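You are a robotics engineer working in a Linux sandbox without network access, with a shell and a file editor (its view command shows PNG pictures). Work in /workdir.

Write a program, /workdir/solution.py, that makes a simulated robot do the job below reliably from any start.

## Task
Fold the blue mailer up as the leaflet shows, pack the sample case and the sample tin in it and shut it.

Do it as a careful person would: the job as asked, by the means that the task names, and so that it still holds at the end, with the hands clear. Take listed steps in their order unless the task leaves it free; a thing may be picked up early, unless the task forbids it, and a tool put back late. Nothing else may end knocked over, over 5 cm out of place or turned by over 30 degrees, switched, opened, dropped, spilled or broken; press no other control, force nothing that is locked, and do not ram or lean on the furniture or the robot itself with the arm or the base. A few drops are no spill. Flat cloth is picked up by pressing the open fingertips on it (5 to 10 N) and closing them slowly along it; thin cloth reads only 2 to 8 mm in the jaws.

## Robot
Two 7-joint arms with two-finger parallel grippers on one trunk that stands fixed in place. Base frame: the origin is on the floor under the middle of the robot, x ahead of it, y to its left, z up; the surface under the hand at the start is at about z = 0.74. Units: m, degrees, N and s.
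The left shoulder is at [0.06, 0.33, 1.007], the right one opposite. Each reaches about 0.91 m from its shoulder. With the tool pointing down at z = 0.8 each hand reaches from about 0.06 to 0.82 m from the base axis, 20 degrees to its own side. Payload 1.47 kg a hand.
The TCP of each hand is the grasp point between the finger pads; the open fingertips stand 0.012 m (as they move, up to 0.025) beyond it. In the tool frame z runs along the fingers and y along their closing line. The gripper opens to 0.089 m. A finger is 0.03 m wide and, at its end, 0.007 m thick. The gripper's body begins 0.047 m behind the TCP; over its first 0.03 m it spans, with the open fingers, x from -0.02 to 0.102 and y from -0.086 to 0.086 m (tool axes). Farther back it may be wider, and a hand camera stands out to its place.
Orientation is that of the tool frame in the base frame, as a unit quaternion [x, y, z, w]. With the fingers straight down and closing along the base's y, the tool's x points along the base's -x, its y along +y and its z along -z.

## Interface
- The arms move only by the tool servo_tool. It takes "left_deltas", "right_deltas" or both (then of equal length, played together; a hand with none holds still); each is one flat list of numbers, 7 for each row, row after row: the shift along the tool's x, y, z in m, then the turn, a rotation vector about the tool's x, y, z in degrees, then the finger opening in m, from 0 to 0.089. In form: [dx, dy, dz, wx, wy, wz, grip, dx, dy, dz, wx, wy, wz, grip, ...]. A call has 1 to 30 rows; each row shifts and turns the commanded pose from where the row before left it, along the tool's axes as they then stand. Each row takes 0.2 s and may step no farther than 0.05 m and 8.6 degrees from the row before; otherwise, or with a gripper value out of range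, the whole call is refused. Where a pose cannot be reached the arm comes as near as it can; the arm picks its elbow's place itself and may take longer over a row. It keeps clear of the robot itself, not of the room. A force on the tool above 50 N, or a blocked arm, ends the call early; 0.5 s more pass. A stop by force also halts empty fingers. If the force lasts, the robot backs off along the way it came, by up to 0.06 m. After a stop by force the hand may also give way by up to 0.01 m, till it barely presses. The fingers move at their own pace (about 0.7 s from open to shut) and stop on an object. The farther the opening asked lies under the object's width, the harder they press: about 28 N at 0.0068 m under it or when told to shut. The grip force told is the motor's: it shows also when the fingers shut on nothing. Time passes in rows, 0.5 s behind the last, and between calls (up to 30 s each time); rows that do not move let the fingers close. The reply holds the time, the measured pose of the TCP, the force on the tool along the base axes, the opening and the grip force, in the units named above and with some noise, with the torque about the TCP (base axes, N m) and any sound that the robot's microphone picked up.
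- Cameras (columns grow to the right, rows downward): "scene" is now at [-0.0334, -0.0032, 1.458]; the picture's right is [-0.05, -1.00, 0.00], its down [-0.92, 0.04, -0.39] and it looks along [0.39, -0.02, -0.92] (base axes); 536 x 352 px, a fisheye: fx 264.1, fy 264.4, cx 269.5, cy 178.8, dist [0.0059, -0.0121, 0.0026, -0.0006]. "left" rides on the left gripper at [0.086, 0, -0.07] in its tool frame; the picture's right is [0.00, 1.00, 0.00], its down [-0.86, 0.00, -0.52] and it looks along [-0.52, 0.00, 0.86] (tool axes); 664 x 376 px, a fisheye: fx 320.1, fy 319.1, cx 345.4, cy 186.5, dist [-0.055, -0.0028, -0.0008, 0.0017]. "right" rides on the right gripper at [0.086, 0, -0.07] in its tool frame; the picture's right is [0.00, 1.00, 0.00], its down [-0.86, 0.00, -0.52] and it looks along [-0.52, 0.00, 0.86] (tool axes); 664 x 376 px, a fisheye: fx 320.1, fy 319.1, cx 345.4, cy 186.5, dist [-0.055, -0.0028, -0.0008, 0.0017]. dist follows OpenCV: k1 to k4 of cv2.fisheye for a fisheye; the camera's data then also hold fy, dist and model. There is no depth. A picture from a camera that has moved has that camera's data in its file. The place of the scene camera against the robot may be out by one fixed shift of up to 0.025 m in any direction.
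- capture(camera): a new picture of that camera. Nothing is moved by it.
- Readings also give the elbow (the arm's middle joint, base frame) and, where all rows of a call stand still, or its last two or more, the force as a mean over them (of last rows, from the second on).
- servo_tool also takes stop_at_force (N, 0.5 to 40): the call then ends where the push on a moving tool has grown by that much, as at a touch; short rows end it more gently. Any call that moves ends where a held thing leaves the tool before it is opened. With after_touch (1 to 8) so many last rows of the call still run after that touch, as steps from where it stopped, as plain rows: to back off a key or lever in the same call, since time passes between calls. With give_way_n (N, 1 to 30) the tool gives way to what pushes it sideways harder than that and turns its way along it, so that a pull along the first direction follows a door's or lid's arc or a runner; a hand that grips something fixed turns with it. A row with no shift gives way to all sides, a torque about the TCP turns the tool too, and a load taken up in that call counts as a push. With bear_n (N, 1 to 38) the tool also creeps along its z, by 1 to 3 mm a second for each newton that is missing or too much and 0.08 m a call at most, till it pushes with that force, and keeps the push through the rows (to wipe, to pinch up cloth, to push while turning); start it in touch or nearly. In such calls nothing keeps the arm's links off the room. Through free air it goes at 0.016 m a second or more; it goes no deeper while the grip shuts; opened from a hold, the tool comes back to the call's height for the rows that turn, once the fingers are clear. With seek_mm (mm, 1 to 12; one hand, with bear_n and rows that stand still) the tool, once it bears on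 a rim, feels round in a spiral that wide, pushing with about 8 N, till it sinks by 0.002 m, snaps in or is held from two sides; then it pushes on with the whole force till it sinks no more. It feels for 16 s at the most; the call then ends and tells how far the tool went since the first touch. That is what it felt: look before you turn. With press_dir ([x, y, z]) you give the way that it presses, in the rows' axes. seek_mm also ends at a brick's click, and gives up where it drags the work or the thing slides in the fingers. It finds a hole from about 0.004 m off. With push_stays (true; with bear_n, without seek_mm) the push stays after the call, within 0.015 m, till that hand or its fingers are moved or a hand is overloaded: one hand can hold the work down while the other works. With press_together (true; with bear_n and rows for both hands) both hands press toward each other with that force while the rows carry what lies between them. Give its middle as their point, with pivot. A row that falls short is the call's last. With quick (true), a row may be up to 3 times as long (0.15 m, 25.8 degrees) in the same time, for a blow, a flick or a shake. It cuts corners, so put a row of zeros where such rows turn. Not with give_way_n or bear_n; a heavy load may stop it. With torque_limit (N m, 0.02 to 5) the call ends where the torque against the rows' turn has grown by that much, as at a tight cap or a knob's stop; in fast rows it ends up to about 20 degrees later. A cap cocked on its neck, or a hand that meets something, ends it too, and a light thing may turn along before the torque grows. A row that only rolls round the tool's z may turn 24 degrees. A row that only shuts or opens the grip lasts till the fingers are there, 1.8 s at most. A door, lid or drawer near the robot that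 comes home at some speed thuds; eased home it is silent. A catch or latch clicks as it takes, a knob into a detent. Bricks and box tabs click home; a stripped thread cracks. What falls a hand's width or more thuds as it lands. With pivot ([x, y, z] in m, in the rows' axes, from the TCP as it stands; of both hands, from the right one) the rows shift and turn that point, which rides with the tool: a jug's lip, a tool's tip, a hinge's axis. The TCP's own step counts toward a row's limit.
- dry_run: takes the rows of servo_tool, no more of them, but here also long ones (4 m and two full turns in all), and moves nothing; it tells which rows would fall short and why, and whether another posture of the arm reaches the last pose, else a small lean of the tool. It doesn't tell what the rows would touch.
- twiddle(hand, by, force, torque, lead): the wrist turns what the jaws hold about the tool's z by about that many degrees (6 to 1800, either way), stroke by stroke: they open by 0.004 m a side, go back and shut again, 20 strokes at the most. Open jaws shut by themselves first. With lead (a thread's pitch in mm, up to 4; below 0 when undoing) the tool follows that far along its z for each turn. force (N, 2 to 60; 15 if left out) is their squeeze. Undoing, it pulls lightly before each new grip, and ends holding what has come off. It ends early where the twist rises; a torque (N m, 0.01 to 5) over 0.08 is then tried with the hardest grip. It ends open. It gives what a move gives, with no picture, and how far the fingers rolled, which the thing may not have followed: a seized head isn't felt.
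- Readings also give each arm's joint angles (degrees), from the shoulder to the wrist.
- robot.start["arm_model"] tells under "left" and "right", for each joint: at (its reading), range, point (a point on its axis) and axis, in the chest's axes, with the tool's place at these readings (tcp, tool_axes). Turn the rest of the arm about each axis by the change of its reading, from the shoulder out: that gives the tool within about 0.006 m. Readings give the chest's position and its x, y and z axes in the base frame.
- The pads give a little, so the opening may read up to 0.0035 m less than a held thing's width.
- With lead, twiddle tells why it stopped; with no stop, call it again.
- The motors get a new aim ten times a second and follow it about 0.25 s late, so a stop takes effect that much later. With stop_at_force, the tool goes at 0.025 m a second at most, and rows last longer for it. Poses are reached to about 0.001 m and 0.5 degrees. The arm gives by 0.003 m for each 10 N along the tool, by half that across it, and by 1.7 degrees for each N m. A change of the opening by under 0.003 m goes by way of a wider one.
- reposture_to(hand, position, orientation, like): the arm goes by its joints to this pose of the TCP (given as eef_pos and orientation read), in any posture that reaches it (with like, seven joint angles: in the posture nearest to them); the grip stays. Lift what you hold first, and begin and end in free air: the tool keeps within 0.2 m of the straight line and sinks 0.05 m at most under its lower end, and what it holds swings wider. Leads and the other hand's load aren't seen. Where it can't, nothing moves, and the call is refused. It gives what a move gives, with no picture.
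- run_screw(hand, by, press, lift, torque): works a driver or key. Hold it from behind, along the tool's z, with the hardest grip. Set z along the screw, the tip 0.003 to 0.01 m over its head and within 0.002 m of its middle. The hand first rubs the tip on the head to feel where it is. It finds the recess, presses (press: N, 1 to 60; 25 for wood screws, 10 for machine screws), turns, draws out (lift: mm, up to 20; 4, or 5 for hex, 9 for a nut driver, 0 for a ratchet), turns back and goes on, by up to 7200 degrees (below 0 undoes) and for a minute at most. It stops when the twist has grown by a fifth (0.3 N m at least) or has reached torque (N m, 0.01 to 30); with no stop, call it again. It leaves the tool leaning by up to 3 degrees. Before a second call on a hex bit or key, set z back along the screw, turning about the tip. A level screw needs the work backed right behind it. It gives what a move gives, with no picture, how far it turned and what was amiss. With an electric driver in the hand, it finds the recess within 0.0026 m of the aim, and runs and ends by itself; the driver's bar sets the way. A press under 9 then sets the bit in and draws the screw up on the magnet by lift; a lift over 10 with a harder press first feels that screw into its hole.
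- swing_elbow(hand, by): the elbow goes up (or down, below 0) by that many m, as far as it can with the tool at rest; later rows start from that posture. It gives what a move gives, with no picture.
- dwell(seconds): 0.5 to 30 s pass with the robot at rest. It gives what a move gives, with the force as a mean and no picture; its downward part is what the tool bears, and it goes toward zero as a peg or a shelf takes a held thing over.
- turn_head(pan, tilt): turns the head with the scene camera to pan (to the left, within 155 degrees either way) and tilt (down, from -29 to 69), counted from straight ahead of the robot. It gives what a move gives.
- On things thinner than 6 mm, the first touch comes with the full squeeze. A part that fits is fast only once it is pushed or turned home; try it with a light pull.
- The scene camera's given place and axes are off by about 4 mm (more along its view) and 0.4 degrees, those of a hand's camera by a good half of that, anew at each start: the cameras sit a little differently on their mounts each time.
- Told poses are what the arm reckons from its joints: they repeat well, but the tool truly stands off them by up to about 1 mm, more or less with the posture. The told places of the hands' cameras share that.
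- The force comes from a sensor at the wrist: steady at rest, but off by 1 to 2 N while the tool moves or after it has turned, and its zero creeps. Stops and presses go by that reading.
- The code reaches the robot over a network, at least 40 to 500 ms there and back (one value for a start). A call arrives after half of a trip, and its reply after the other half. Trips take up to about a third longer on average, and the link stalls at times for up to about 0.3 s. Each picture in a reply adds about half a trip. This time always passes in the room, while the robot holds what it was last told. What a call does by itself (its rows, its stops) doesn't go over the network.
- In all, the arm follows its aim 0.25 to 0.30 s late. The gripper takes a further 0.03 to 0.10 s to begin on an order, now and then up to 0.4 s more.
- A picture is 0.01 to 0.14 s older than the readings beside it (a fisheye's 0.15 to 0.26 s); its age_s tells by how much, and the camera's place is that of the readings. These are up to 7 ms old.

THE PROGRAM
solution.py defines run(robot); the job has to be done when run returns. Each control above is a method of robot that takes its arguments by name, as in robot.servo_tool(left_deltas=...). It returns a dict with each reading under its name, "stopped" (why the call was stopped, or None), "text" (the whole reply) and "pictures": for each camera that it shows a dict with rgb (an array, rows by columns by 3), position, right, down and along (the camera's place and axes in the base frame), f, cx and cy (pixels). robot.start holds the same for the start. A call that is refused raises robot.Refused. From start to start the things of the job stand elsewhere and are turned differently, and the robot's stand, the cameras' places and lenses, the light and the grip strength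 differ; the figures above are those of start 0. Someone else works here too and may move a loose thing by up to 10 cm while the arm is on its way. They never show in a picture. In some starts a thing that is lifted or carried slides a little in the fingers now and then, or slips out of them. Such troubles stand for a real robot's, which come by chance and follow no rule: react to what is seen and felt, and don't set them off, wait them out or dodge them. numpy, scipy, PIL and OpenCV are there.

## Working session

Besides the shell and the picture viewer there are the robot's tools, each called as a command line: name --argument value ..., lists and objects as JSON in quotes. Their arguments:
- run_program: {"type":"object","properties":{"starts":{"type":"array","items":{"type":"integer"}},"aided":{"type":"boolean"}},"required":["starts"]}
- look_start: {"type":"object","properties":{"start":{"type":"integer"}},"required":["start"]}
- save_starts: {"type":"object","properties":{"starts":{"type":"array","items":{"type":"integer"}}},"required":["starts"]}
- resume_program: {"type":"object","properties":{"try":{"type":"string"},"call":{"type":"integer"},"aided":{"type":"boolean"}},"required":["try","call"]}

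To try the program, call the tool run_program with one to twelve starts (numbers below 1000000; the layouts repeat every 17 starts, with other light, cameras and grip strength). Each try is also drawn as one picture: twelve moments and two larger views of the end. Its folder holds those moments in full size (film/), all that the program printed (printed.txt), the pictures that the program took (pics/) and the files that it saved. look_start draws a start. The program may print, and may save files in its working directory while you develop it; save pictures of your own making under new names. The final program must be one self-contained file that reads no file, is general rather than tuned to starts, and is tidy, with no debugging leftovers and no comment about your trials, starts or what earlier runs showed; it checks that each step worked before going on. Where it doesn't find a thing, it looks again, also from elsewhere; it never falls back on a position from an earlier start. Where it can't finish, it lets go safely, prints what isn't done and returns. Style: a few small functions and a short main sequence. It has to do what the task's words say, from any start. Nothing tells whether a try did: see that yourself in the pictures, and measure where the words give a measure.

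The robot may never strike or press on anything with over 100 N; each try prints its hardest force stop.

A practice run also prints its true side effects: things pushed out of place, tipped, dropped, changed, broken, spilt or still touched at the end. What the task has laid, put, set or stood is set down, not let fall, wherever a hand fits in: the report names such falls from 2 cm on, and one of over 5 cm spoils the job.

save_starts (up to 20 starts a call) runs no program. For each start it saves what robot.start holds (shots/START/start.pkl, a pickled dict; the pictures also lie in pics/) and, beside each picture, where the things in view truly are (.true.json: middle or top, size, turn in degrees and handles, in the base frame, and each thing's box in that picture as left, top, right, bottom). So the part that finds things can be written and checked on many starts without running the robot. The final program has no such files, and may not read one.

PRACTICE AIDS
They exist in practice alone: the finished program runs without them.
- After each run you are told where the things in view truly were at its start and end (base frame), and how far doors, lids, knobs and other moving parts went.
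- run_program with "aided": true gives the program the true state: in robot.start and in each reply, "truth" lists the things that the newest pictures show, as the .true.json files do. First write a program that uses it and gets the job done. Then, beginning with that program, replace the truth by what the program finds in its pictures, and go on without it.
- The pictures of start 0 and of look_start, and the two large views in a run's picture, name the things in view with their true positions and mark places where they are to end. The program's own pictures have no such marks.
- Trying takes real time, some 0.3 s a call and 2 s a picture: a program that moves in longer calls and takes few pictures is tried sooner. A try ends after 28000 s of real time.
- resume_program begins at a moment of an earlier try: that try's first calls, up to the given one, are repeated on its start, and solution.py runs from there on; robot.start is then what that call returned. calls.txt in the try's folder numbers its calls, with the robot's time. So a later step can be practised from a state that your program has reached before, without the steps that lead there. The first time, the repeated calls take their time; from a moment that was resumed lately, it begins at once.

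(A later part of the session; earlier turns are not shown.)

run_program --starts '[8,11]' --aided true

```text
start 8: the program ran to its end; ended at 107 s after 27 calls; force stops 0; side effects: sample mailer is still touched; sample mailer front is still touched; sample mailer left front ear is still touched; sample mailer left side is still touched; picture: runs/012_start8/film.png
truly, at the start (base frame, m): blue mailer middle [0.517, -0.091, 0.741], turned -92.0 degrees; sample case middle [0.544, -0.394, 0.749], turned -86.0 degrees; blue mailer inside top [0.521, -0.091, 0.743], turned -92.0 degrees; sample tin middle [0.657, 0.201, 0.749], turned -97.0 degrees; blue mailer right front ear middle [0.429, -0.201, 0.741], turned to -0.0 degrees (shut 90.0, open 0.0); blue mailer right inner wall middle [0.51, -0.285, 0.741], turned to 0.0 degrees (shut 90.0, open 0.0); blue mailer right wall top middle [0.511, -0.25, 0.741], turned to 0.0 degrees (shut 90.0, open 0.0); blue mailer right outer wall middle [0.512, -0.215, 0.741], turned to -0.0 degrees (shut 90.0, open 0.0); blue mailer front wall middle [0.432, -0.087, 0.741], turned to 0.0 degrees (shut 90.0, open 0.0); blue mailer right back ear middle [0.597, -0.208, 0.741], turned to 0.0 degrees (shut 90.0, open 0.0); blue mailer back wall middle [0.603, -0.094, 0.741], turned to -0.0 degrees (shut 90.0, open 0.0)
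truly, at the end (base frame, m): blue mailer middle [0.518, -0.09, 0.742], turned -92.0 degrees; blue mailer inside top [0.522, -0.09, 0.743], turned -92.0 degrees; sample tin middle [0.657, 0.201, 0.749], turned -97.0 degrees; blue mailer left front ear middle [0.438, 0.027, 0.741], turned to 0.0 degrees (shut 90.0, open 0.0); blue mailer right front ear middle [0.43, -0.184, 0.764], turned to 72.9 degrees (shut 90.0, open 0.0); blue mailer left outer wall middle [0.523, 0.035, 0.742], turned to 0.6 degrees (shut 90.0, open 0.0); blue mailer right wall top middle [0.511, -0.25, 0.742], turned to -0.0 degrees (shut 90.0, open 0.0); blue mailer right outer wall middle [0.513, -0.215, 0.742], turned to -0.0 degrees (shut 90.0, open 0.0); blue mailer front wall middle [0.433, -0.087, 0.741], turned to 0.0 degrees (shut 90.0, open 0.0); blue mailer right inner wall middle [0.51, -0.284, 0.742], turned to -0.0 degrees (shut 90.0, open 0.0); blue mailer left wall top middle [0.524, 0.07, 0.742], turned to -0.0 degrees (shut 90.0, open 0.0); blue mailer left inner wall middle [0.525, 0.104, 0.743], turned to -0.0 degrees (shut 90.0, open 0.0); blue mailer left back ear middle [0.606, 0.02, 0.742], turned to 0.7 degrees (shut 90.0, open 0.0); blue mailer back wall middle [0.603, -0.093, 0.742], turned to 0.0 degrees (shut 90.0, open 0.0); blue mailer right back ear middle [0.597, -0.207, 0.742], turned to -0.0 degrees (shut 90.0, open 0.0); blue mailer left lid wing middle [0.691, 0.008, 0.742], turned to 0.6 degrees (shut 90.0, open 0.0)
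truly, parts that move: blue mailer right front ear turns from 90 (shut) to 0 (open) degrees: -0 at the start, -0.1 to 123.4 on the way, 72.9 at the end; blue mailer right inner wall turns from 90 (shut) to 0 (open) degrees: 0 at the start, 0 to 0 on the way, -0 at the end; blue mailer right wall top turns from 90 (shut) to 0 (open) degrees: 0 at the start, 0 to 0 on the way, -0 at the end; blue mailer right outer wall turns from 90 (shut) to 0 (open) degrees: -0 at the start, -0 to -0 on the way, -0 at the end; blue mailer front wall turns from 90 (shut) to 0 (open) degrees: 0 at the start, 0 to 0 on the way, 0 at the end; blue mailer right back ear turns from 90 (shut) to 0 (open) degrees: 0 at the start, 0 to 0 on the way, -0 at the end; blue mailer back wall turns from 90 (shut) to 0 (open) degrees: -0 at the start, -0 to -0 on the way, 0 at the end; blue mailer right lid wing turns from 90 (shut) to 0 (open) degrees: 0 at the start, 0 to 0 on the way, 0 at the end

start 11: the program ran to its end; ended at 51 s after 24 calls; force stops 0; side effects: sample mailer is still touched; picture: runs/012_start11/film.png
truly, at the start (base frame, m): blue mailer middle [0.451, -0.105, 0.741], turned -95.0 degrees; sample case middle [0.595, -0.343, 0.749], turned 97.0 degrees; blue mailer inside top [0.455, -0.105, 0.743], turned -95.0 degrees; sample tin middle [0.409, 0.274, 0.749], turned -132.0 degrees; blue mailer left inner wall middle [0.467, 0.088, 0.741], turned to 0.0 degrees (shut 90.0, open 0.0); blue mailer left wall top middle [0.464, 0.054, 0.741], turned to 0.0 degrees (shut 90.0, open 0.0); blue mailer left outer wall middle [0.461, 0.02, 0.741], turned to -0.0 degrees (shut 90.0, open 0.0); blue mailer right outer wall middle [0.441, -0.23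, 0.741], turned to -0.0 degrees (shut 90.0, open 0.0); blue mailer right front ear middle [0.358, -0.211, 0.741], turned to -0.0 degrees (shut 90.0, open 0.0); blue mailer left front ear middle [0.377, 0.015, 0.741], turned to -0.0 degrees (shut 90.0, open 0.0); blue mailer right wall top middle [0.438, -0.264, 0.741], turned to 0.0 degrees (shut 90.0, open 0.0); blue mailer right inner wall middle [0.435, -0.298, 0.741], turned to 0.0 degrees (shut 90.0, open 0.0); blue mailer left back ear middle [0.544, 0.001, 0.741], turned to 0.0 degrees (shut 90.0, open 0.0); blue mailer right back ear middle [0.526, -0.225, 0.741], turned to 0.0 degrees (shut 90.0, open 0.0); blue mailer front wall middle [0.366, -0.098, 0.741], turned to 0.0 degrees (shut 90.0, open 0.0); blue mailer back wall middle [0.537, -0.112, 0.741], turned to -0.0 degrees (shut 90.0, open 0.0)
truly, at the end (base frame, m): blue mailer middle [0.449, -0.107, 0.741], turned -95.0 degrees; sample case middle [0.595, -0.343, 0.749], turned 97.0 degrees; blue mailer inside top [0.453, -0.107, 0.743], turned -95.0 degrees; sample tin middle [0.409, 0.274, 0.749], turned -132.0 degrees; blue mailer front wall middle [0.364, -0.1, 0.742], turned to 0.1 degrees (shut 90.0, open 0.0); blue mailer right front ear middle [0.355, -0.213, 0.742], turned to 0.0 degrees (shut 90.0, open 0.0); blue mailer left outer wall middle [0.459, 0.018, 0.742], turned to 0.1 degrees (shut 90.0, open 0.0); blue mailer back wall middle [0.534, -0.114, 0.741], turned to 0.0 degrees (shut 90.0, open 0.0); blue mailer left front ear middle [0.375, 0.014, 0.742], turned to 0.0 degrees (shut 90.0, open 0.0); blue mailer left back ear middle [0.542, -0.001, 0.741], turned to 0.0 degrees (shut 90.0, open 0.0); blue mailer left wall top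 middle [0.462, 0.052, 0.742], turned to 2.4 degrees (shut 90.0, open 0.0); blue mailer right outer wall middle [0.438, -0.231, 0.742], turned to 0.0 degrees (shut 90.0, open 0.0); blue mailer right wall top middle [0.435, -0.266, 0.742], turned to 5.7 degrees (shut 90.0, open 0.0); blue mailer left inner wall middle [0.465, 0.086, 0.749], turned to 11.3 degrees (shut 90.0, open 0.0); blue mailer right back ear middle [0.523, -0.227, 0.742], turned to 0.0 degrees (shut 90.0, open 0.0); blue mailer right inner wall middle [0.432, -0.3, 0.749], turned to 6.9 degrees (shut 90.0, open 0.0)
truly, parts that move: blue mailer left inner wall turns from 90 (shut) to 0 (open) degrees: 0 at the start, 0 to 16 on the way, 11.3 at the end; blue mailer left wall top turns from 90 (shut) to 0 (open) degrees: 0 at the start, 0 to 15.4 on the way, 2.4 at the end; blue mailer left outer wall turns from 90 (shut) to 0 (open) degrees: -0 at the start, -0 to 0.1 on the way, 0.1 at the end; blue mailer right outer wall turns from 90 (shut) to 0 (open) degrees: -0 at the start, -0 to 0.8 on the way, 0 at the end; blue mailer right front ear turns from 90 (shut) to 0 (open) degrees: -0 at the start, -0 to -0 on the way, 0 at the end; blue mailer left front ear turns from 90 (shut) to 0 (open) degrees: -0 at the start, -0 to -0 on the way, 0 at the end; blue mailer right wall top turns from 90 (shut) to 0 (open) degrees: 0 at the start, 0 to 15.3 on the way, 5.7 at the end; blue mailer right inner wall turns from 90 (shut) to 0 (open) degrees: 0 at the start, 0 to 15.2 on the way, 6.9 at the end
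```

```bash
cd /workdir; for R in $(ls -d runs/* | tail -2); do cat $R/log.txt; done
```

```text
edge t=16 L [-99.9 181.5   2.7] F[-5.  -1.7  4.7] g70.7 R [100.6 180.9   2.8] F[ 4.3 -0.9  3.6] g71.7 | [0.451, -0.105, 0.741] -95.0 0 
arc t=18 L [-97.4 181.6  17.8] F[-5.8 -0.7  0.5] g70.4 R [ 98.8 179.7  19.7] F[ 6.  -0.1 -0.5] g71.7 | [0.45, -0.105, 0.742] -95.0 0 llw=14 rlw=16
arc t=20 L [-85.2 181.5  39.3] F[-4.8 -0.1  2.8] g70.7 R [ 85.6 180.3  40. ] F[ 5.  -1.2  1.6] g71.7 | [0.451, -0.105, 0.742] -95.0 0 llw=43 rlw=44
released t=22 L [-109.6  180.8   37.1] F[ 0.5 -0.3  0.4] g69.7 R [110.5 180.2  37.9] F[-0.2 -0.3 -0.2] g70.4 | [0.45, -0.106, 0.742] -95.0 0 llw=17 rlw=17
edge t=27 L [-179.6    2.2    2. ] F[-5.9 -0.1  7.1] g89.1 R [179.5   1.    2.2] F[ 6.7 -0.3  5. ] g89.1 | [0.45, -0.106, 0.741] -95.0 0 llw=17 rlw=17
arc t=30 L [-170.4    0.6   35.8] F[-6.5 -0.7  2.4] g89.1 R [169.7  -0.1  36.8] F[ 6.4 -0.5  1.3] g88.7 | [0.449, -0.106, 0.741] -95.0 0 liw=16 llw=17 lwt=15 riw=15 rlw=17 row=1 rwt=15
arc t=31 L [-139.1    0.3   62.4] F[ 0.1 -0.9  0.2] g88.7 R [139.8   0.5  64. ] F[ 0.1 -0.4 -0.3] g88.4 | [0.449, -0.107, 0.742] -95.0 0 liw=11 lwt=2 riw=7 rwt=6
released t=33 L [-189.3    0.3   61.4] F[ 0.5 -0.4  0.5] g88.7 R [189.9  -0.3  61.3] F[-0.4 -0.4 -0.3] g88.4 | [0.449, -0.107, 0.742] -95.0 0 liw=11 llw=17 lwt=2 riw=7 rlw=17 rwt=6
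hold t=40 L [-30.3  -1.3  10. ] F[ 3.2 -2.2 28.7] g83.3 R [188.3   0.4 121.8] F[ 0.2 -0.6 -0.2] g88.4 | [0.449, -0.107, 0.741] -95.0 0 liw=11 lwt=2 riw=7 rwt=6
edge t=46 L [-30.2  -1.6   9.9] F[ 3.7 -1.3 27.4] g83.3 R [ 45.8 -81.3   0.4] F[ -0.7 -32.7  19.4] g89.1 | [0.449, -0.107, 0.741] -95.0 0 liw=11 lwt=2 riw=7 rwt=6
arc t=49 L [-30.3  -1.6   9.9] F[ 2.6 -2.6 28.5] g83.3 R [ 46.1 -48.4  42.6] F[ 0.1 -0.4 -0.3] g88.4 | [0.449, -0.107, 0.741] -95.0 0 liw=11 lwt=2 riw=7 rwt=6
released t=51 L [-30.3  -1.6   9.9] F[ 2.7 -2.8 28.8] g83.3 R [ 46.5 -84.2  41.5] F[ 0.3  0.1 -0.4] g88.4 | [0.449, -0.107, 0.741] -95.0 0 liw=11 lwt=2 riw=7 rwt=6
hold t=14 L [-79.2 -50.9   2.3] F[ 2.9 -0.2 26.8] g84.8 R [190.2 -80.4 250.6] F[-0.1  0.1 -0.3] g88.8 | [0.517, -0.091, 0.742] -92.0 0 
edge t=19 L [-79.  -50.9   2.3] F[ 2.6 -0.1 26.6] g84.8 R [ 95.5 -77.8   2. ] F[ 7.6 -0.1  5.6] g89.3 | [0.517, -0.091, 0.742] -92.0 0 
arc t=23 R [ 81.7 -78.3  35.6] F[ 6.8 -1.6  4.5] g89.3 | [0.517, -0.091, 0.741] -92.0 0 rfe=43
   released t=31 R [150.2 -79.4  11.4] F[-0.2 -0.  -0.2] g0.0 | [0.517, -0.091, 0.742] -92.0 0 lbe=1 low=1 rfe=27
fold 0 t=34 R [ 76.1 -79.   27.2] F[1.1 0.3 0. ] g0.0 | [0.518, -0.09, 0.742] -92.0 0 lbe=1 low=1 rfe=123
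   released t=36 R [129.4 -78.6  11.4] F[0.  0.  0.2] g0.0 | [0.518, -0.09, 0.742] -92.0 0 lbe=1 low=1 rfe=62
fold 3 t=41 R [ 76.1 -78.7  27.1] F[0.8 0.6 0.2] g0.0 | [0.518, -0.09, 0.742] -92.0 0 lbe=1 low=1 rfe=122
   released t=43 R [130.1 -78.6  11.8] F[-0.1  0.3 -0.2] g0.0 | [0.518, -0.09, 0.742] -92.0 0 lbe=1 low=1 rfe=70
fold 6 t=52 R [ 76.4 -78.9  26.9] F[0.6 0.6 0.4] g0.0 | [0.518, -0.09, 0.742] -92.0 0 lbe=1 low=1 rfe=123
   released t=54 R [129.8 -79.1  11.2] F[-0.4 -0.  -0.4] g0.0 | [0.518, -0.09, 0.742] -92.0 0 lbe=1 low=1 rfe=72
fold 12 t=70 R [ 76.  -79.2  27. ] F[ 0.8 -0.1  0.7] g0.0 | [0.518, -0.09, 0.742] -92.0 0 lbe=1 rfe=123
   released t=72 R [130.  -79.5  10.9] F[-0.2 -0.1  0. ] g0.0 | [0.518, -0.09, 0.742] -92.0 0 lbe=1 rfe=73
fold 30 t=105 R [ 76.3 -79.3  27.3] F[0.4 0.3 0.6] g0.0 | [0.518, -0.09, 0.742] -92.0 0 lbe=1 rfe=122
   released t=107 R [129.5 -79.1  11.1] F[-0.2  0.1  0.1] g0.0 | [0.518, -0.09, 0.742] -92.0 0 lbe=1 rfe=73
```

```bash
cd /workdir; ls; cat src/base.py
```

```text
kin.py
mock.py
mont.py
pics
runs
shots
solution.py
src
start0
tools.py
v
import numpy as np
import cv2
from scipy.optimize import least_squares
from scipy.spatial.transform import Rotation as Rot
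np.set_printoptions(precision=1, suppress=True, linewidth=200)

HANDS = ("left", "right")
OPEN = 0.089

def unit(v):
    v = np.asarray(v, float)
    return v / np.linalg.norm(v)

def frame(z, x):
    z = unit(z)
    x = unit(np.asarray(x, float) - np.dot(x, z) * z)
    return np.column_stack([x, np.cross(z, x), z])

def turn(axis, deg):
    return Rot.from_rotvec(unit(axis) * deg, degrees=True).as_matrix()

def tip_len(g):
    return np.sqrt(0.055 ** 2 - (g / 2 - 0.009) ** 2) - 0.030

def sind(a): return np.sin(np.radians(a))
def cosd(a): return np.cos(np.radians(a))

class Bot:
    def __init__(self, robot, model=None):
        self.robot = robot
        self.last = dict(robot.start)
        self.model = robot.start.get("arm_model")
        self.pos, self.rot, self.grip = {}, {}, {}
        for h in HANDS:
            self.sync(h)
            self.grip[h] = min(OPEN, max(0, self.last[h + "_opening"]))
        self.o = np.array([0, 0, 0.74]); self.M = np.eye(3)

    def fk(self, h, q):
        m = self.model[h]
        R, t = np.eye(3), np.array(self.last["chest position"])
        for p, a, d in zip(np.array(m["point"]), m["axis"], np.subtract(q, m["at"])):
            Q = turn(a, d)
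            t = t + R @ (p - Q @ p)
            R = R @ Q
        return R @ m["tcp"] + t, R @ np.array(m["tool_axes"]).T

    def ik(self, h, P, T, q0=None):
        lo, hi = np.array(self.model[h]["range"]).T
        best = None
        for j7 in (-90, 0, 90):
            s = np.array([30, 20, 0, 100, 0, 50, j7], float) if q0 is None else np.array(q0, float)
            def f(q):
                p, R = self.fk(h, q)
                return np.r_[p - P, 0.3 * Rot.from_matrix(T.T @ R).as_rotvec(), 1e-3 * np.radians(q - s) * [.3, .3, 2, .3, 1, .3, .1]]
            r = least_squares(f, s, bounds=(lo, hi), max_nfev=40)
            if best is None or r.cost < best.cost: best = r
        return best.x

    def sync(self, h):
        self.pos[h] = np.array(self.last[h + "_eef_pos"], float)
        self.rot[h] = Rot.from_quat(self.last[h + "_orientation"]).as_matrix()

    def rows(self, h, poses):
        p, R = self.pos[h], self.rot[h]
        out = []
        for q, S, g in poses:
            out += list(R.T @ (q - p)) + list(Rot.from_matrix(R.T @ S).as_rotvec(degrees=True)) + [g]
            p, R = q, S
        return [float(x) for x in out]

    def tcp(self, tip, R, g):
        """tip in mailer mm, R in mailer axes, g in mm"""
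        S = self.M @ R
        return self.o + self.M @ np.asarray(tip, float) / 1000 - S[:, 2] * tip_len(g / 1000), S, g / 1000

    def tip(self, h):
        R = Rot.from_quat(self.last[h + "_orientation"]).as_matrix()
        p = np.array(self.last[h + "_eef_pos"]) + R[:, 2] * tip_len(self.last[h + "_opening"])
        return self.M.T @ (p - self.o) * 1000

    def aim(self, h):
        return self.M.T @ (self.pos[h] + self.rot[h][:, 2] * tip_len(self.grip[h]) - self.o) * 1000, self.M.T @ self.rot[h], self.grip[h] * 1000

    def force(self, h):
        return self.M.T @ np.array(self.last[h + "_force"])

    def dense(self, h, way, step=40, ang=8.0):
        p, R, g = self.aim(h)
        out = []
        for w in way:
            w = w if isinstance(w, tuple) else (w,)
            q = np.asarray(w[0], float)
            S = R if len(w) < 2 or w[1] is None else w[1]
            k = g if len(w) < 3 else w[2]
            rv = Rot.from_matrix(R.T @ S).as_rotvec()
            n = int(max(1, np.ceil(np.linalg.norm(q - p) / step), np.ceil(np.degrees(np.linalg.norm(rv)) / ang), np.ceil(abs(k - g) / 20)))
            out += [self.tcp(p + (q - p) * i / n, R @ Rot.from_rotvec(rv * i / n).as_matrix(), min(89, max(0, g + (k - g) * i / n))) for i in range(1, n + 1)]
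            p, R, g = q, S, k
        return out

    def play(self, plans, **kw):
        n = max(len(p) for p in plans.values())
        plans = {h: p + [p[-1]] * (n - len(p)) for h, p in plans.items()}
        for i in range(0, n, 30):
            r = self.robot.servo_tool(**{h + "_deltas": self.rows(h, p[i:i + 30]) for h, p in plans.items()}, **kw)
            self.note(r)
            for h, p in plans.items():
                self.pos[h], self.rot[h], self.grip[h] = p[i:i + 30][-1]
                if r["stopped"] or "bear_n" in kw or 'out of reach' in r['text']:
                    self.sync(h)
            if r["stopped"]:
                break
        return r

    def note(self, r):
        self.last.update(r)
        if r.get('stopped'): print('   ! stopped', r['stopped'])
        for l in r['text'].split('\n'):
            if l.split(':')[0] not in r and 'allow a turn' not in l and l != 'taken': print('   |', l)

    def go(self, h, *way, step=40, ang=8.0, **kw):
        return self.play({h: self.dense(h, way, step, ang)}, **kw)

    def posture(self, h, tip, R, q0=None):
        P, S, _ = self.tcp(tip, R, self.grip[h] * 1000)
        q = self.ik(h, P, S, q0)
        r = self.robot.reposture_to(hand=h, position=P.tolist(), orientation=Rot.from_matrix(S).as_quat().tolist(), like=q.tolist())
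        self.note(r); self.sync(h)

    def look(self, *cams):
        for c in cams:
            r = self.robot.capture(camera=c); self.note(r)
        return r['pictures'][c]

    def truth(self):
        return {t['name'].replace('blue mailer ', ''): t for t in self.last.get('truth', [])}

    def set_frame(self):
        m = self.truth()['blue mailer']
        T = self.truth(); A = [(0, 0)]; B = [m['centre'][:2]]
        for n, uv in {'front wall': (0, -54), 'back wall': (0, 54), 'right outer wall': (93.2, 0), 'left outer wall': (-93.2, 0), 'lid': (0, 117.1), 'tuck flap': (0, 221.7),
                      'right wall top': (156.3, 0), 'left wall top': (-156.3, 0), 'right inner wall': (163.2, 0), 'left inner wall': (-163.2, 0),
                      'right front ear': (90, -86.1), 'left front ear': (-90, -86.1), 'right back ear': (90, 86.1), 'left back ear': (-90, 86.1)}.items():
            if n in T and T[n]['pivot'][2] < 0.7435: A.append(uv); B.append(T[n]['pivot'][:2])
        A = np.array(A) @ [1, 1j] / 1000; B = np.array(B) @ [1, 1j]
        a = np.angle(np.sum((B - B.mean()) * np.conj(A - A.mean())) + 0.003 * np.exp(1j * np.radians(m['yaw'])))
        o = B.mean() - A.mean() * np.exp(1j * a)
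        self.o = np.array([o.real, o.imag, 0.74]); self.M = turn([0, 0, 1], np.degrees(a))

    def show(self, label, hands=HANDS):
        T = self.truth()
        ab = lambda n: ''.join(w[0] for w in n.split())
        s = ' '.join('%s=%.0f' % (ab(n), T[n]['now']) for n in sorted(T) if 'now' in T[n] and abs(T[n]['now']) > 0.6)
        m = T.get('blue mailer', {})
        print(label, 't=%.0f' % self.last['clock'], *['%s %s F%s g%.1f' % (h[0].upper(), self.tip(h), self.force(h), self.last[h + '_opening'] * 1000) for h in hands], '|', m.get('centre'), m.get('yaw'), m.get('tilt'), s)

def print(*a, **k):
    with open('log.txt', 'a') as f:
        f.write(' '.join(str(x) for x in a) + '\n')

def hold(b, h, n=20, rows=8):
    sh = np.array([0.06, 0.33 if h == 'left' else -0.33, b.pos[h][2]])
    d = unit(0.4 * unit(sh - b.pos[h]) - [0, 0, 1])
    b.play({h: [(b.pos[h], b.rot[h], b.grip[h])] * rows}, bear_n=n, push_stays=True, press_dir=(b.rot[h].T @ d).tolist())

UP = np.array([0, 0, 1.0])
def pad(E, d, tau, side, g=89):
    """pose with the tip edge of the outer finger's pad at E; the tool leans toward d by tau"""
    d = unit(d)
    n = -d * cosd(tau) + UP * sind(tau)
    return np.asarray(E, float) + n * g / 2, frame(-d * sind(tau) - UP * cosd(tau), side), g

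def nick(b, h, H, d, L, side, top=30, n=8, tau=6):
    H = np.array([*H, 0.0]); d = unit(d)
    P = lambda r, z, t=tau: pad(H + d * r + UP * z, d, t, side)
    b.go(h, P(L + 6, 40), P(L + 6, 8))
    b.go(h, P(L + 6, -3), P(L - 4, -3), step=3); b.show('edge', (h,))
    way = [P(L - 4, -3)] * 6 + [P((L - 4) * cosd(a), L * sind(a) - 2) for a in np.linspace(0, 1, 13)[1:] ** 1.5 * top]
    b.go(h, *way, bear_n=n, press_dir=(P(0, 0)[1].T @ -d).tolist()); b.show('nicked')

def pads(H,d,side,way):
    H=np.array([*H,0.0]); d=unit(d)
    return [pad(H+d*r+UP*z,d,t,side,g) for r,z,t,g in way]
def lift(b,h,H,d,side,way,**kw):
    b.go(h,*pads(H,d,side,way),**kw)
def mirror(w):
    if not isinstance(w,tuple): return np.array(w)*[-1,1,1]
    return (np.array(w[0])*[-1,1,1], None if w[1] is None else np.diag([-1,1,1])@w[1]@np.diag([1,-1,1]), *w[2:])
def both(b,way,step=40,**kw):
    return b.play({'right':b.dense('right',way,step),'left':b.dense('left',[mirror(w) for w in way],step)},**kw)
```

```bash
cd /workdir; cat src/e8.py; cat mock.py; cat tools.py; cat mont.py; ls runs src v
```

```text
def run(robot):
    b = Bot(robot); b.set_frame()
    robot.turn_head(pan=-10, tilt=50)
    DL = frame([0,0,-1],[-1,0,0]); DR = frame([0,0,-1],[1,0,0]); DF=frame([0,0,-1],[0,1,0])
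    R=('right',)
    b.go('right',[330,-50,270])
    if b.o[0]<0.5:
        b.posture('left', [-130,50,200], DF); b.posture('right', [130,50,200], DF)
        b.look('right','left'); b.set_frame()
        L=52.8; F=lambda *w,**k: both(b,pads([82.2,180],[1,0,0],[0,1,0],w),**k)
        F((L+6,40,4,70),(L+6,6,4,70)); F((L+6,-2,4,70),(L-4,-2,4,70),step=3); b.show('edge')
        F(*[(L*cosd(a)-4,L*sind(a)-1,4,70) for a in np.arange(3,22,3)]); b.show('arc')
        F(*[(L*cosd(a)-4,L*sind(a)-1,4,70) for a in np.arange(24,46,3)]); b.show('arc')
        F((L+10,35,4,70),step=10); b.show('released')
        F((L+10,75,4,70)); b.set_frame()
        L=131; F=lambda *w,**k: both(b,pads([93,0],[1,0,0],[0,1,0],w),**k)
        F((L+8,70,3,89),(L+8,6,3,89)); F((L+8,-2,3,89),(L-4,-2,3,89),step=3); b.show('edge')
        F(*[(L-72+72*cosd(a)-4,72*sind(a)-1,3,89) for a in np.arange(3,31,3)]); b.show('arc')
        F(*[(L-72+72*cosd(a)-4,72*sind(a)-1,3,89) for a in np.arange(35,61,5)]); b.show('arc')
        F((140,60,3,89),step=10); b.show('released')
        F((140,120,3,89))
        LL=turn([0,1,0],-30)@DL; b.set_frame()
        b.go('left', ([-30,0,120], LL, 80),[-30,0,12]); hold(b,'left',26,8); b.show('hold')
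        b.set_frame()
        L=63; F=lambda *w,**k: lift(b,'right',[45,-54],[0,-1,0],[1,0,0],w,**k)
        F((L+6,90,3,89),(L+6,6,3,89)); F((L+6,-2,3,89),(L-7,-2,3,89),step=3); b.show('edge')
        F(*[(L*cosd(a)-8,L*sind(a)-1,3,89) for a in np.arange(3,43,3)]); b.show('arc')
        F((75,40,3,89),step=10); b.show('released')
    else:
        b.posture('left', [-80,-50,200], DL); b.posture('right', [190,-80,250], DF)
        b.go('left', ([-80,-50,5], DL, 80)); hold(b,'left',26,8); b.show('hold')
        b.look('right'); b.set_frame()
        L=49.5; F=lambda *w,**k: lift(b,'right',[90,-80],[1,0,0],[0,1,0],w,**k)
        F((L+6,40,3,89),(L+6,6,3,89)); F((L+6,-2,3,89),(L-4,-2,3,89),step=3); b.show('edge')
        F(*[(L*cosd(a)-4,L*sind(a)-1,3,89) for a in np.arange(3,43,3)]); b.show('arc',R)
        F((L+10,30,6,89),(L+10,15,45,89),(L+6,6,45,89),step=10)
        F((L-12,6,45,89),(25,15,45,89),(15,27,45,89),step=5)
        F((55,20,45,89),(60,11,45,0),step=15); b.show('   released',R)
        if b.truth()['right front ear']['now']<20: return
        way=[(40,11,45,0),(25,22,45,0),(5,29,45,0)]
        for t in (0,3,6,12,30):
            F(*way,(-14,27,45,0),step=15)
            if t: b.note(robot.dwell(seconds=t))
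            b.show('fold %d'%t,R)
            F(*way[::-1],step=15); b.show('   released',R)
"""kinematic stand-in: checks that a script runs, row limits and reach"""
import sys,pickle,json,glob,os,runpy,numpy as np,kin
from scipy.spatial.transform import Rotation as Rot
from scipy.spatial import cKDTree
def boxpts(x,y,z,st=8):
    g=[np.linspace(a,b,max(2,int(abs(b-a)/st)+2)) for a,b in(x,y,z)]
    P=np.stack(np.meshgrid(*g),-1).reshape(-1,3)
    return P[np.any([(P[:,i]==g[i][0])|(P[:,i]==g[i][-1]) for i in range(3)],0)]
def hand_pts(g):
    """tool frame mm; returns (tip points, other points)"""
    g*=1000;t=np.sqrt(55**2-(g/2-9)**2)-30;A=[];B=[]
    for s in(-1,1):
        A+=[boxpts((-15,15),(s*g/2,s*(g/2+6.5)),(t-10,t))]
        B+=[boxpts((-15,15),(s*g/2,s*(g/2+13)),(t-38,t-10)),boxpts((-13,13),(s*(g/2+5),s*(g/2+25)),(t-60,t-50)),boxpts((-7,7),(s*(g/2+10),s*(51+g*.39)),(t-72-g*.1,t-58-g*.2))]
    B+=[boxpts((-28,28),(-52,52),(-90,-44)),boxpts((-35,35),(-47,47),(-150,-90)),boxpts((-57,-30),(-17,17),(-118,-80)),boxpts((78,107),(-15,15),(-98,-66)),boxpts((35,80),(-6,6),(-115,-95))]
    return np.vstack(A),np.vstack(B)
def arm_pts(h,q,g):
    P,T,pts,ax=kin.fk(h,q,True);A,B=hand_pts(g)
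    W=[P+A@T.T/1000,P+B@T.T/1000];r=[np.zeros(len(A)+len(B))]
    top=pts[6]-T[:,2]*.097
    for a,b,rad in((pts[6],top,.04),(top,pts[5],.042),(pts[5]-ax[5]*.04,pts[5]+ax[5]*.04,.042),(pts[5],pts[3],.05)):
        W.append(np.linspace(a,b,12));r.append(np.full(12,rad))
    return np.vstack(W),np.concatenate(r),len(A)
def clearance(q,g):
    (a,ra,na),(b,rb,nb)=[arm_pts(h,q[h],g[h]) for h in('left','right')]
    d=cKDTree(a[ra==0]).query(b)[0]-rb;e=np.linalg.norm(a[ra>0][:,None]-b,axis=2)-ra[ra>0][:,None]-rb
    return min(d.min(),e.min())*1000,min((a[na:,2]-ra[na:]).min(),(b[nb:,2]-rb[nb:]).min())*1000-740
class Mock:
    class Refused(Exception): pass
    def __init__(s,n):
        s.start=pickle.load(open(f'/workdir/shots/{n}/start.pkl','rb'))
        T={}
        for f in glob.glob(f'/workdir/shots/{n}/pics/*.true.json'):
            for t in json.load(open(f))['things']:
                if 'now' in t: t['now']=30
                T[t['name']]=t
        s.start['truth']=list(T.values()); s.st=dict(s.start); s.n=0
        s.q={h:np.array(s.st[h+'_joint angles'],float) for h in('left','right')}
    def put(s,h,p,R,q0=None):
        q=s.q[h] if q0 is None else np.array(q0); lo,hi=np.array(kin.AM[h]['range']).T
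        for _ in range(8):
            P,T,pts,ax=kin.fk(h,q,True)
            e=np.r_[p-P,0.3*Rot.from_matrix(R@T.T).as_rotvec()]
            if np.linalg.norm(e)<3e-4: break
            J=np.vstack([np.cross(ax,P-pts).T,0.3*ax.T])
            W=np.ones(7)
            for _ in range(2):
                dq=W*(J.T@np.linalg.solve((J*W)@J.T+1e-4*np.eye(6),e))
                W=np.clip(np.where(dq>0,hi-q,q-lo)/40,1e-3,1)**2
            q=np.clip(q+np.degrees(dq)*min(1,.2/np.abs(dq).max()),lo,hi)
        s.q[h]=q; s.err=max(s.err,np.linalg.norm(e))
        s.st[h+'_eef_pos']=p.tolist();s.st[h+'_orientation']=Rot.from_matrix(R).as_quat().tolist();s.st[h+'_joint angles']=q.round(1).tolist()
    def rep(s,dt):
        s.n+=1;s.st['clock']+=dt;s.st['text']='taken';return dict(s.st)
    def servo_tool(s,left_deltas=None,right_deltas=None,**kw):
        json.dumps(kw)
        D={h:np.reshape(d,(-1,7)) for h,d in(('left',left_deltas),('right',right_deltas)) if d is not None}
        n=len(list(D.values())[0]);assert n<=30;s.err=0;cl=[]
        for i in range(n):
            for h in D:
                r=D[h][i];p=np.array(s.st[h+'_eef_pos']);R=Rot.from_quat(s.st[h+'_orientation']).as_matrix()
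                assert np.linalg.norm(r[:3])<=.05 and (np.linalg.norm(r[3:6])<=8.6 or np.linalg.norm(r[:5])<1e-6) and 0<=r[6]<=.089,r
                s.put(h,p+R@r[:3],R@Rot.from_rotvec(r[3:6],degrees=True).as_matrix());s.st[h+'_opening']=r[6]
            if i%2==0 or i==n-1: cl.append(clearance(s.q,{h:s.st[h+'_opening'] for h in s.q}))
        cl=np.min(cl,0)
        if s.err>2e-3 or cl[0]<20 or cl[1]<-1:
            import traceback
            w=[f'{f.name}:{f.lineno}' for f in traceback.extract_stack() if 'solution' in f.filename][:-1]
            print('MOCK call',s.n+1,' '.join(w),'short',round(s.err*1000),'hands %.0f table %.0f'%tuple(cl),*[(h,s.q[h].round().astype(int).tolist()) for h in D if s.err>2e-3])
        return s.rep(.2*n+.7)
    def reposture_to(s,hand,position,orientation,like=None):
        s.err=0;s.put(hand,np.array(position),Rot.from_quat(orientation).as_matrix(),like)
        if s.err>2e-3: print('MOCK posture',s.n+1,hand,'short',round(s.err,3),s.q[hand].round())
        return s.rep(4)
    def capture(s,camera): return s.rep(.2)
    def turn_head(s,pan,tilt): return s.rep(1)
    def dwell(s,seconds): return s.rep(seconds)
if __name__=='__main__':
    os.makedirs('/tmp/mock',exist_ok=True);os.chdir('/tmp/mock')
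    for n in sys.argv[1:]:
        if os.path.exists('log.txt'): os.remove('log.txt')
        m=Mock(n);runpy.run_path('/workdir/solution.py')['run'](m);print('mock ok',n,m.n,'calls',round(m.st['clock']),'s')
import json,numpy as np,cv2
from PIL import Image
def load(f):
    c=json.load(open(f.replace('.png','.json')))
    c={k:(np.array(v) if isinstance(v,list) else v) for k,v in c.items()}
    c['rgb']=np.array(Image.open(f).convert('RGB'))
    return c
def project(c,P):
    d=np.asarray(P,float)-c['position']
    x,y,z=d@c['right'],d@c['down'],d@c['along']
    r=np.hypot(x,y)+1e-12; t=np.arctan2(r,z); k=c['dist']
    td=t*(1+k[0]*t**2+k[1]*t**4+k[2]*t**6+k[3]*t**8)
    return np.stack([c['cx']+c['f']*td*x/r,c['cy']+c['fy']*td*y/r],-1)
def ray(c,px):
    px=np.asarray(px,float)
    x=(px[...,0]-c['cx'])/c['f'];y=(px[...,1]-c['cy'])/c['fy']
    td=np.hypot(x,y)+1e-12;t=td.copy();k=c['dist']
    for _ in range(20): t=td/(1+k[0]*t**2+k[1]*t**4+k[2]*t**6+k[3]*t**8)
    s=np.sin(t)/td
    return (x*s)[...,None]*c['right']+(y*s)[...,None]*c['down']+np.cos(t)[...,None]*c['along']
def ortho(c,o,yaw,z,ur,vr,res):
    a=np.radians(yaw);eu=np.array([np.cos(a),np.sin(a),0]);ev=np.array([-np.sin(a),np.cos(a),0])
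    u=np.arange(ur[0],ur[1],res);v=np.arange(vr[1],vr[0],-res)
    U,V=np.meshgrid(u,v)
    P=np.array([o[0],o[1],z])+U[...,None]*eu+V[...,None]*ev
    m=project(c,P).astype(np.float32)
    return cv2.remap(c['rgb'],m[...,0],m[...,1],cv2.INTER_CUBIC)
def grid(im,ur,vr,res,st=0.02):
    im=im.copy();ov=im.copy()
    for u in np.arange(np.ceil(ur[0]/st)*st,ur[1],st):
        x=int(round((u-ur[0])/res));cv2.line(ov,(x,0),(x,im.shape[0]),(255,255,255),1)
    for v in np.arange(np.ceil(vr[0]/st)*st,vr[1],st):
        y=int(round((vr[1]-v)/res));cv2.line(ov,(0,y),(im.shape[1],y),(255,255,255),1)
    im=cv2.addWeighted(im,.75,ov,.25,0)
    for u in np.arange(np.ceil(ur[0]/st)*st,ur[1],st):
        cv2.putText(im,'%d'%round(u*1000),(int((u-ur[0])/res)+1,12),0,.4,(255,255,0))
    for v in np.arange(np.ceil(vr[0]/st)*st,vr[1],st):
        cv2.putText(im,'%d'%round(v*1000),(1,int((vr[1]-v)/res)-1),0,.4,(255,255,0))
    return im
import sys,glob
from PIL import Image, ImageDraw
# usage: mont.py out cols scale rot files...
out,cols,scale,rot=sys.argv[1],int(sys.argv[2]),float(sys.argv[3]),int(sys.argv[4])
fs=sys.argv[5:]
ims=[]
for f in fs:
    i=Image.open(f).convert('RGB')
    if rot and 'scene' not in f: i=i.rotate(rot)
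    i=i.resize((int(i.width*scale),int(i.height*scale)),Image.LANCZOS)
    ImageDraw.Draw(i).text((3,3),f.split('/')[-1],fill=(255,255,0))
    ims.append(i)
W=max(i.width for i in ims);H=max(i.height for i in ims)
m=Image.new('RGB',(W*cols,H*((len(ims)+cols-1)//cols)))
for k,i in enumerate(ims): m.paste(i,((k%cols)*W,(k//cols)*H))
m.save(out)
runs:
002_start0
003_start0
004_start0
005_start0
005_start17
006_start0
006_start17
007_start0
007_start8
008_start8
009_start11
009_start8
010_start11
010_start8
011_start11
011_start8
012_start11
012_start8

src:
base.py
e1.py
e2.py
e3.py
e4.py
e5.py
e6.py
e7.py
e8.py

v:
a.png
b.png
scenes0.png
scenes1.png
```

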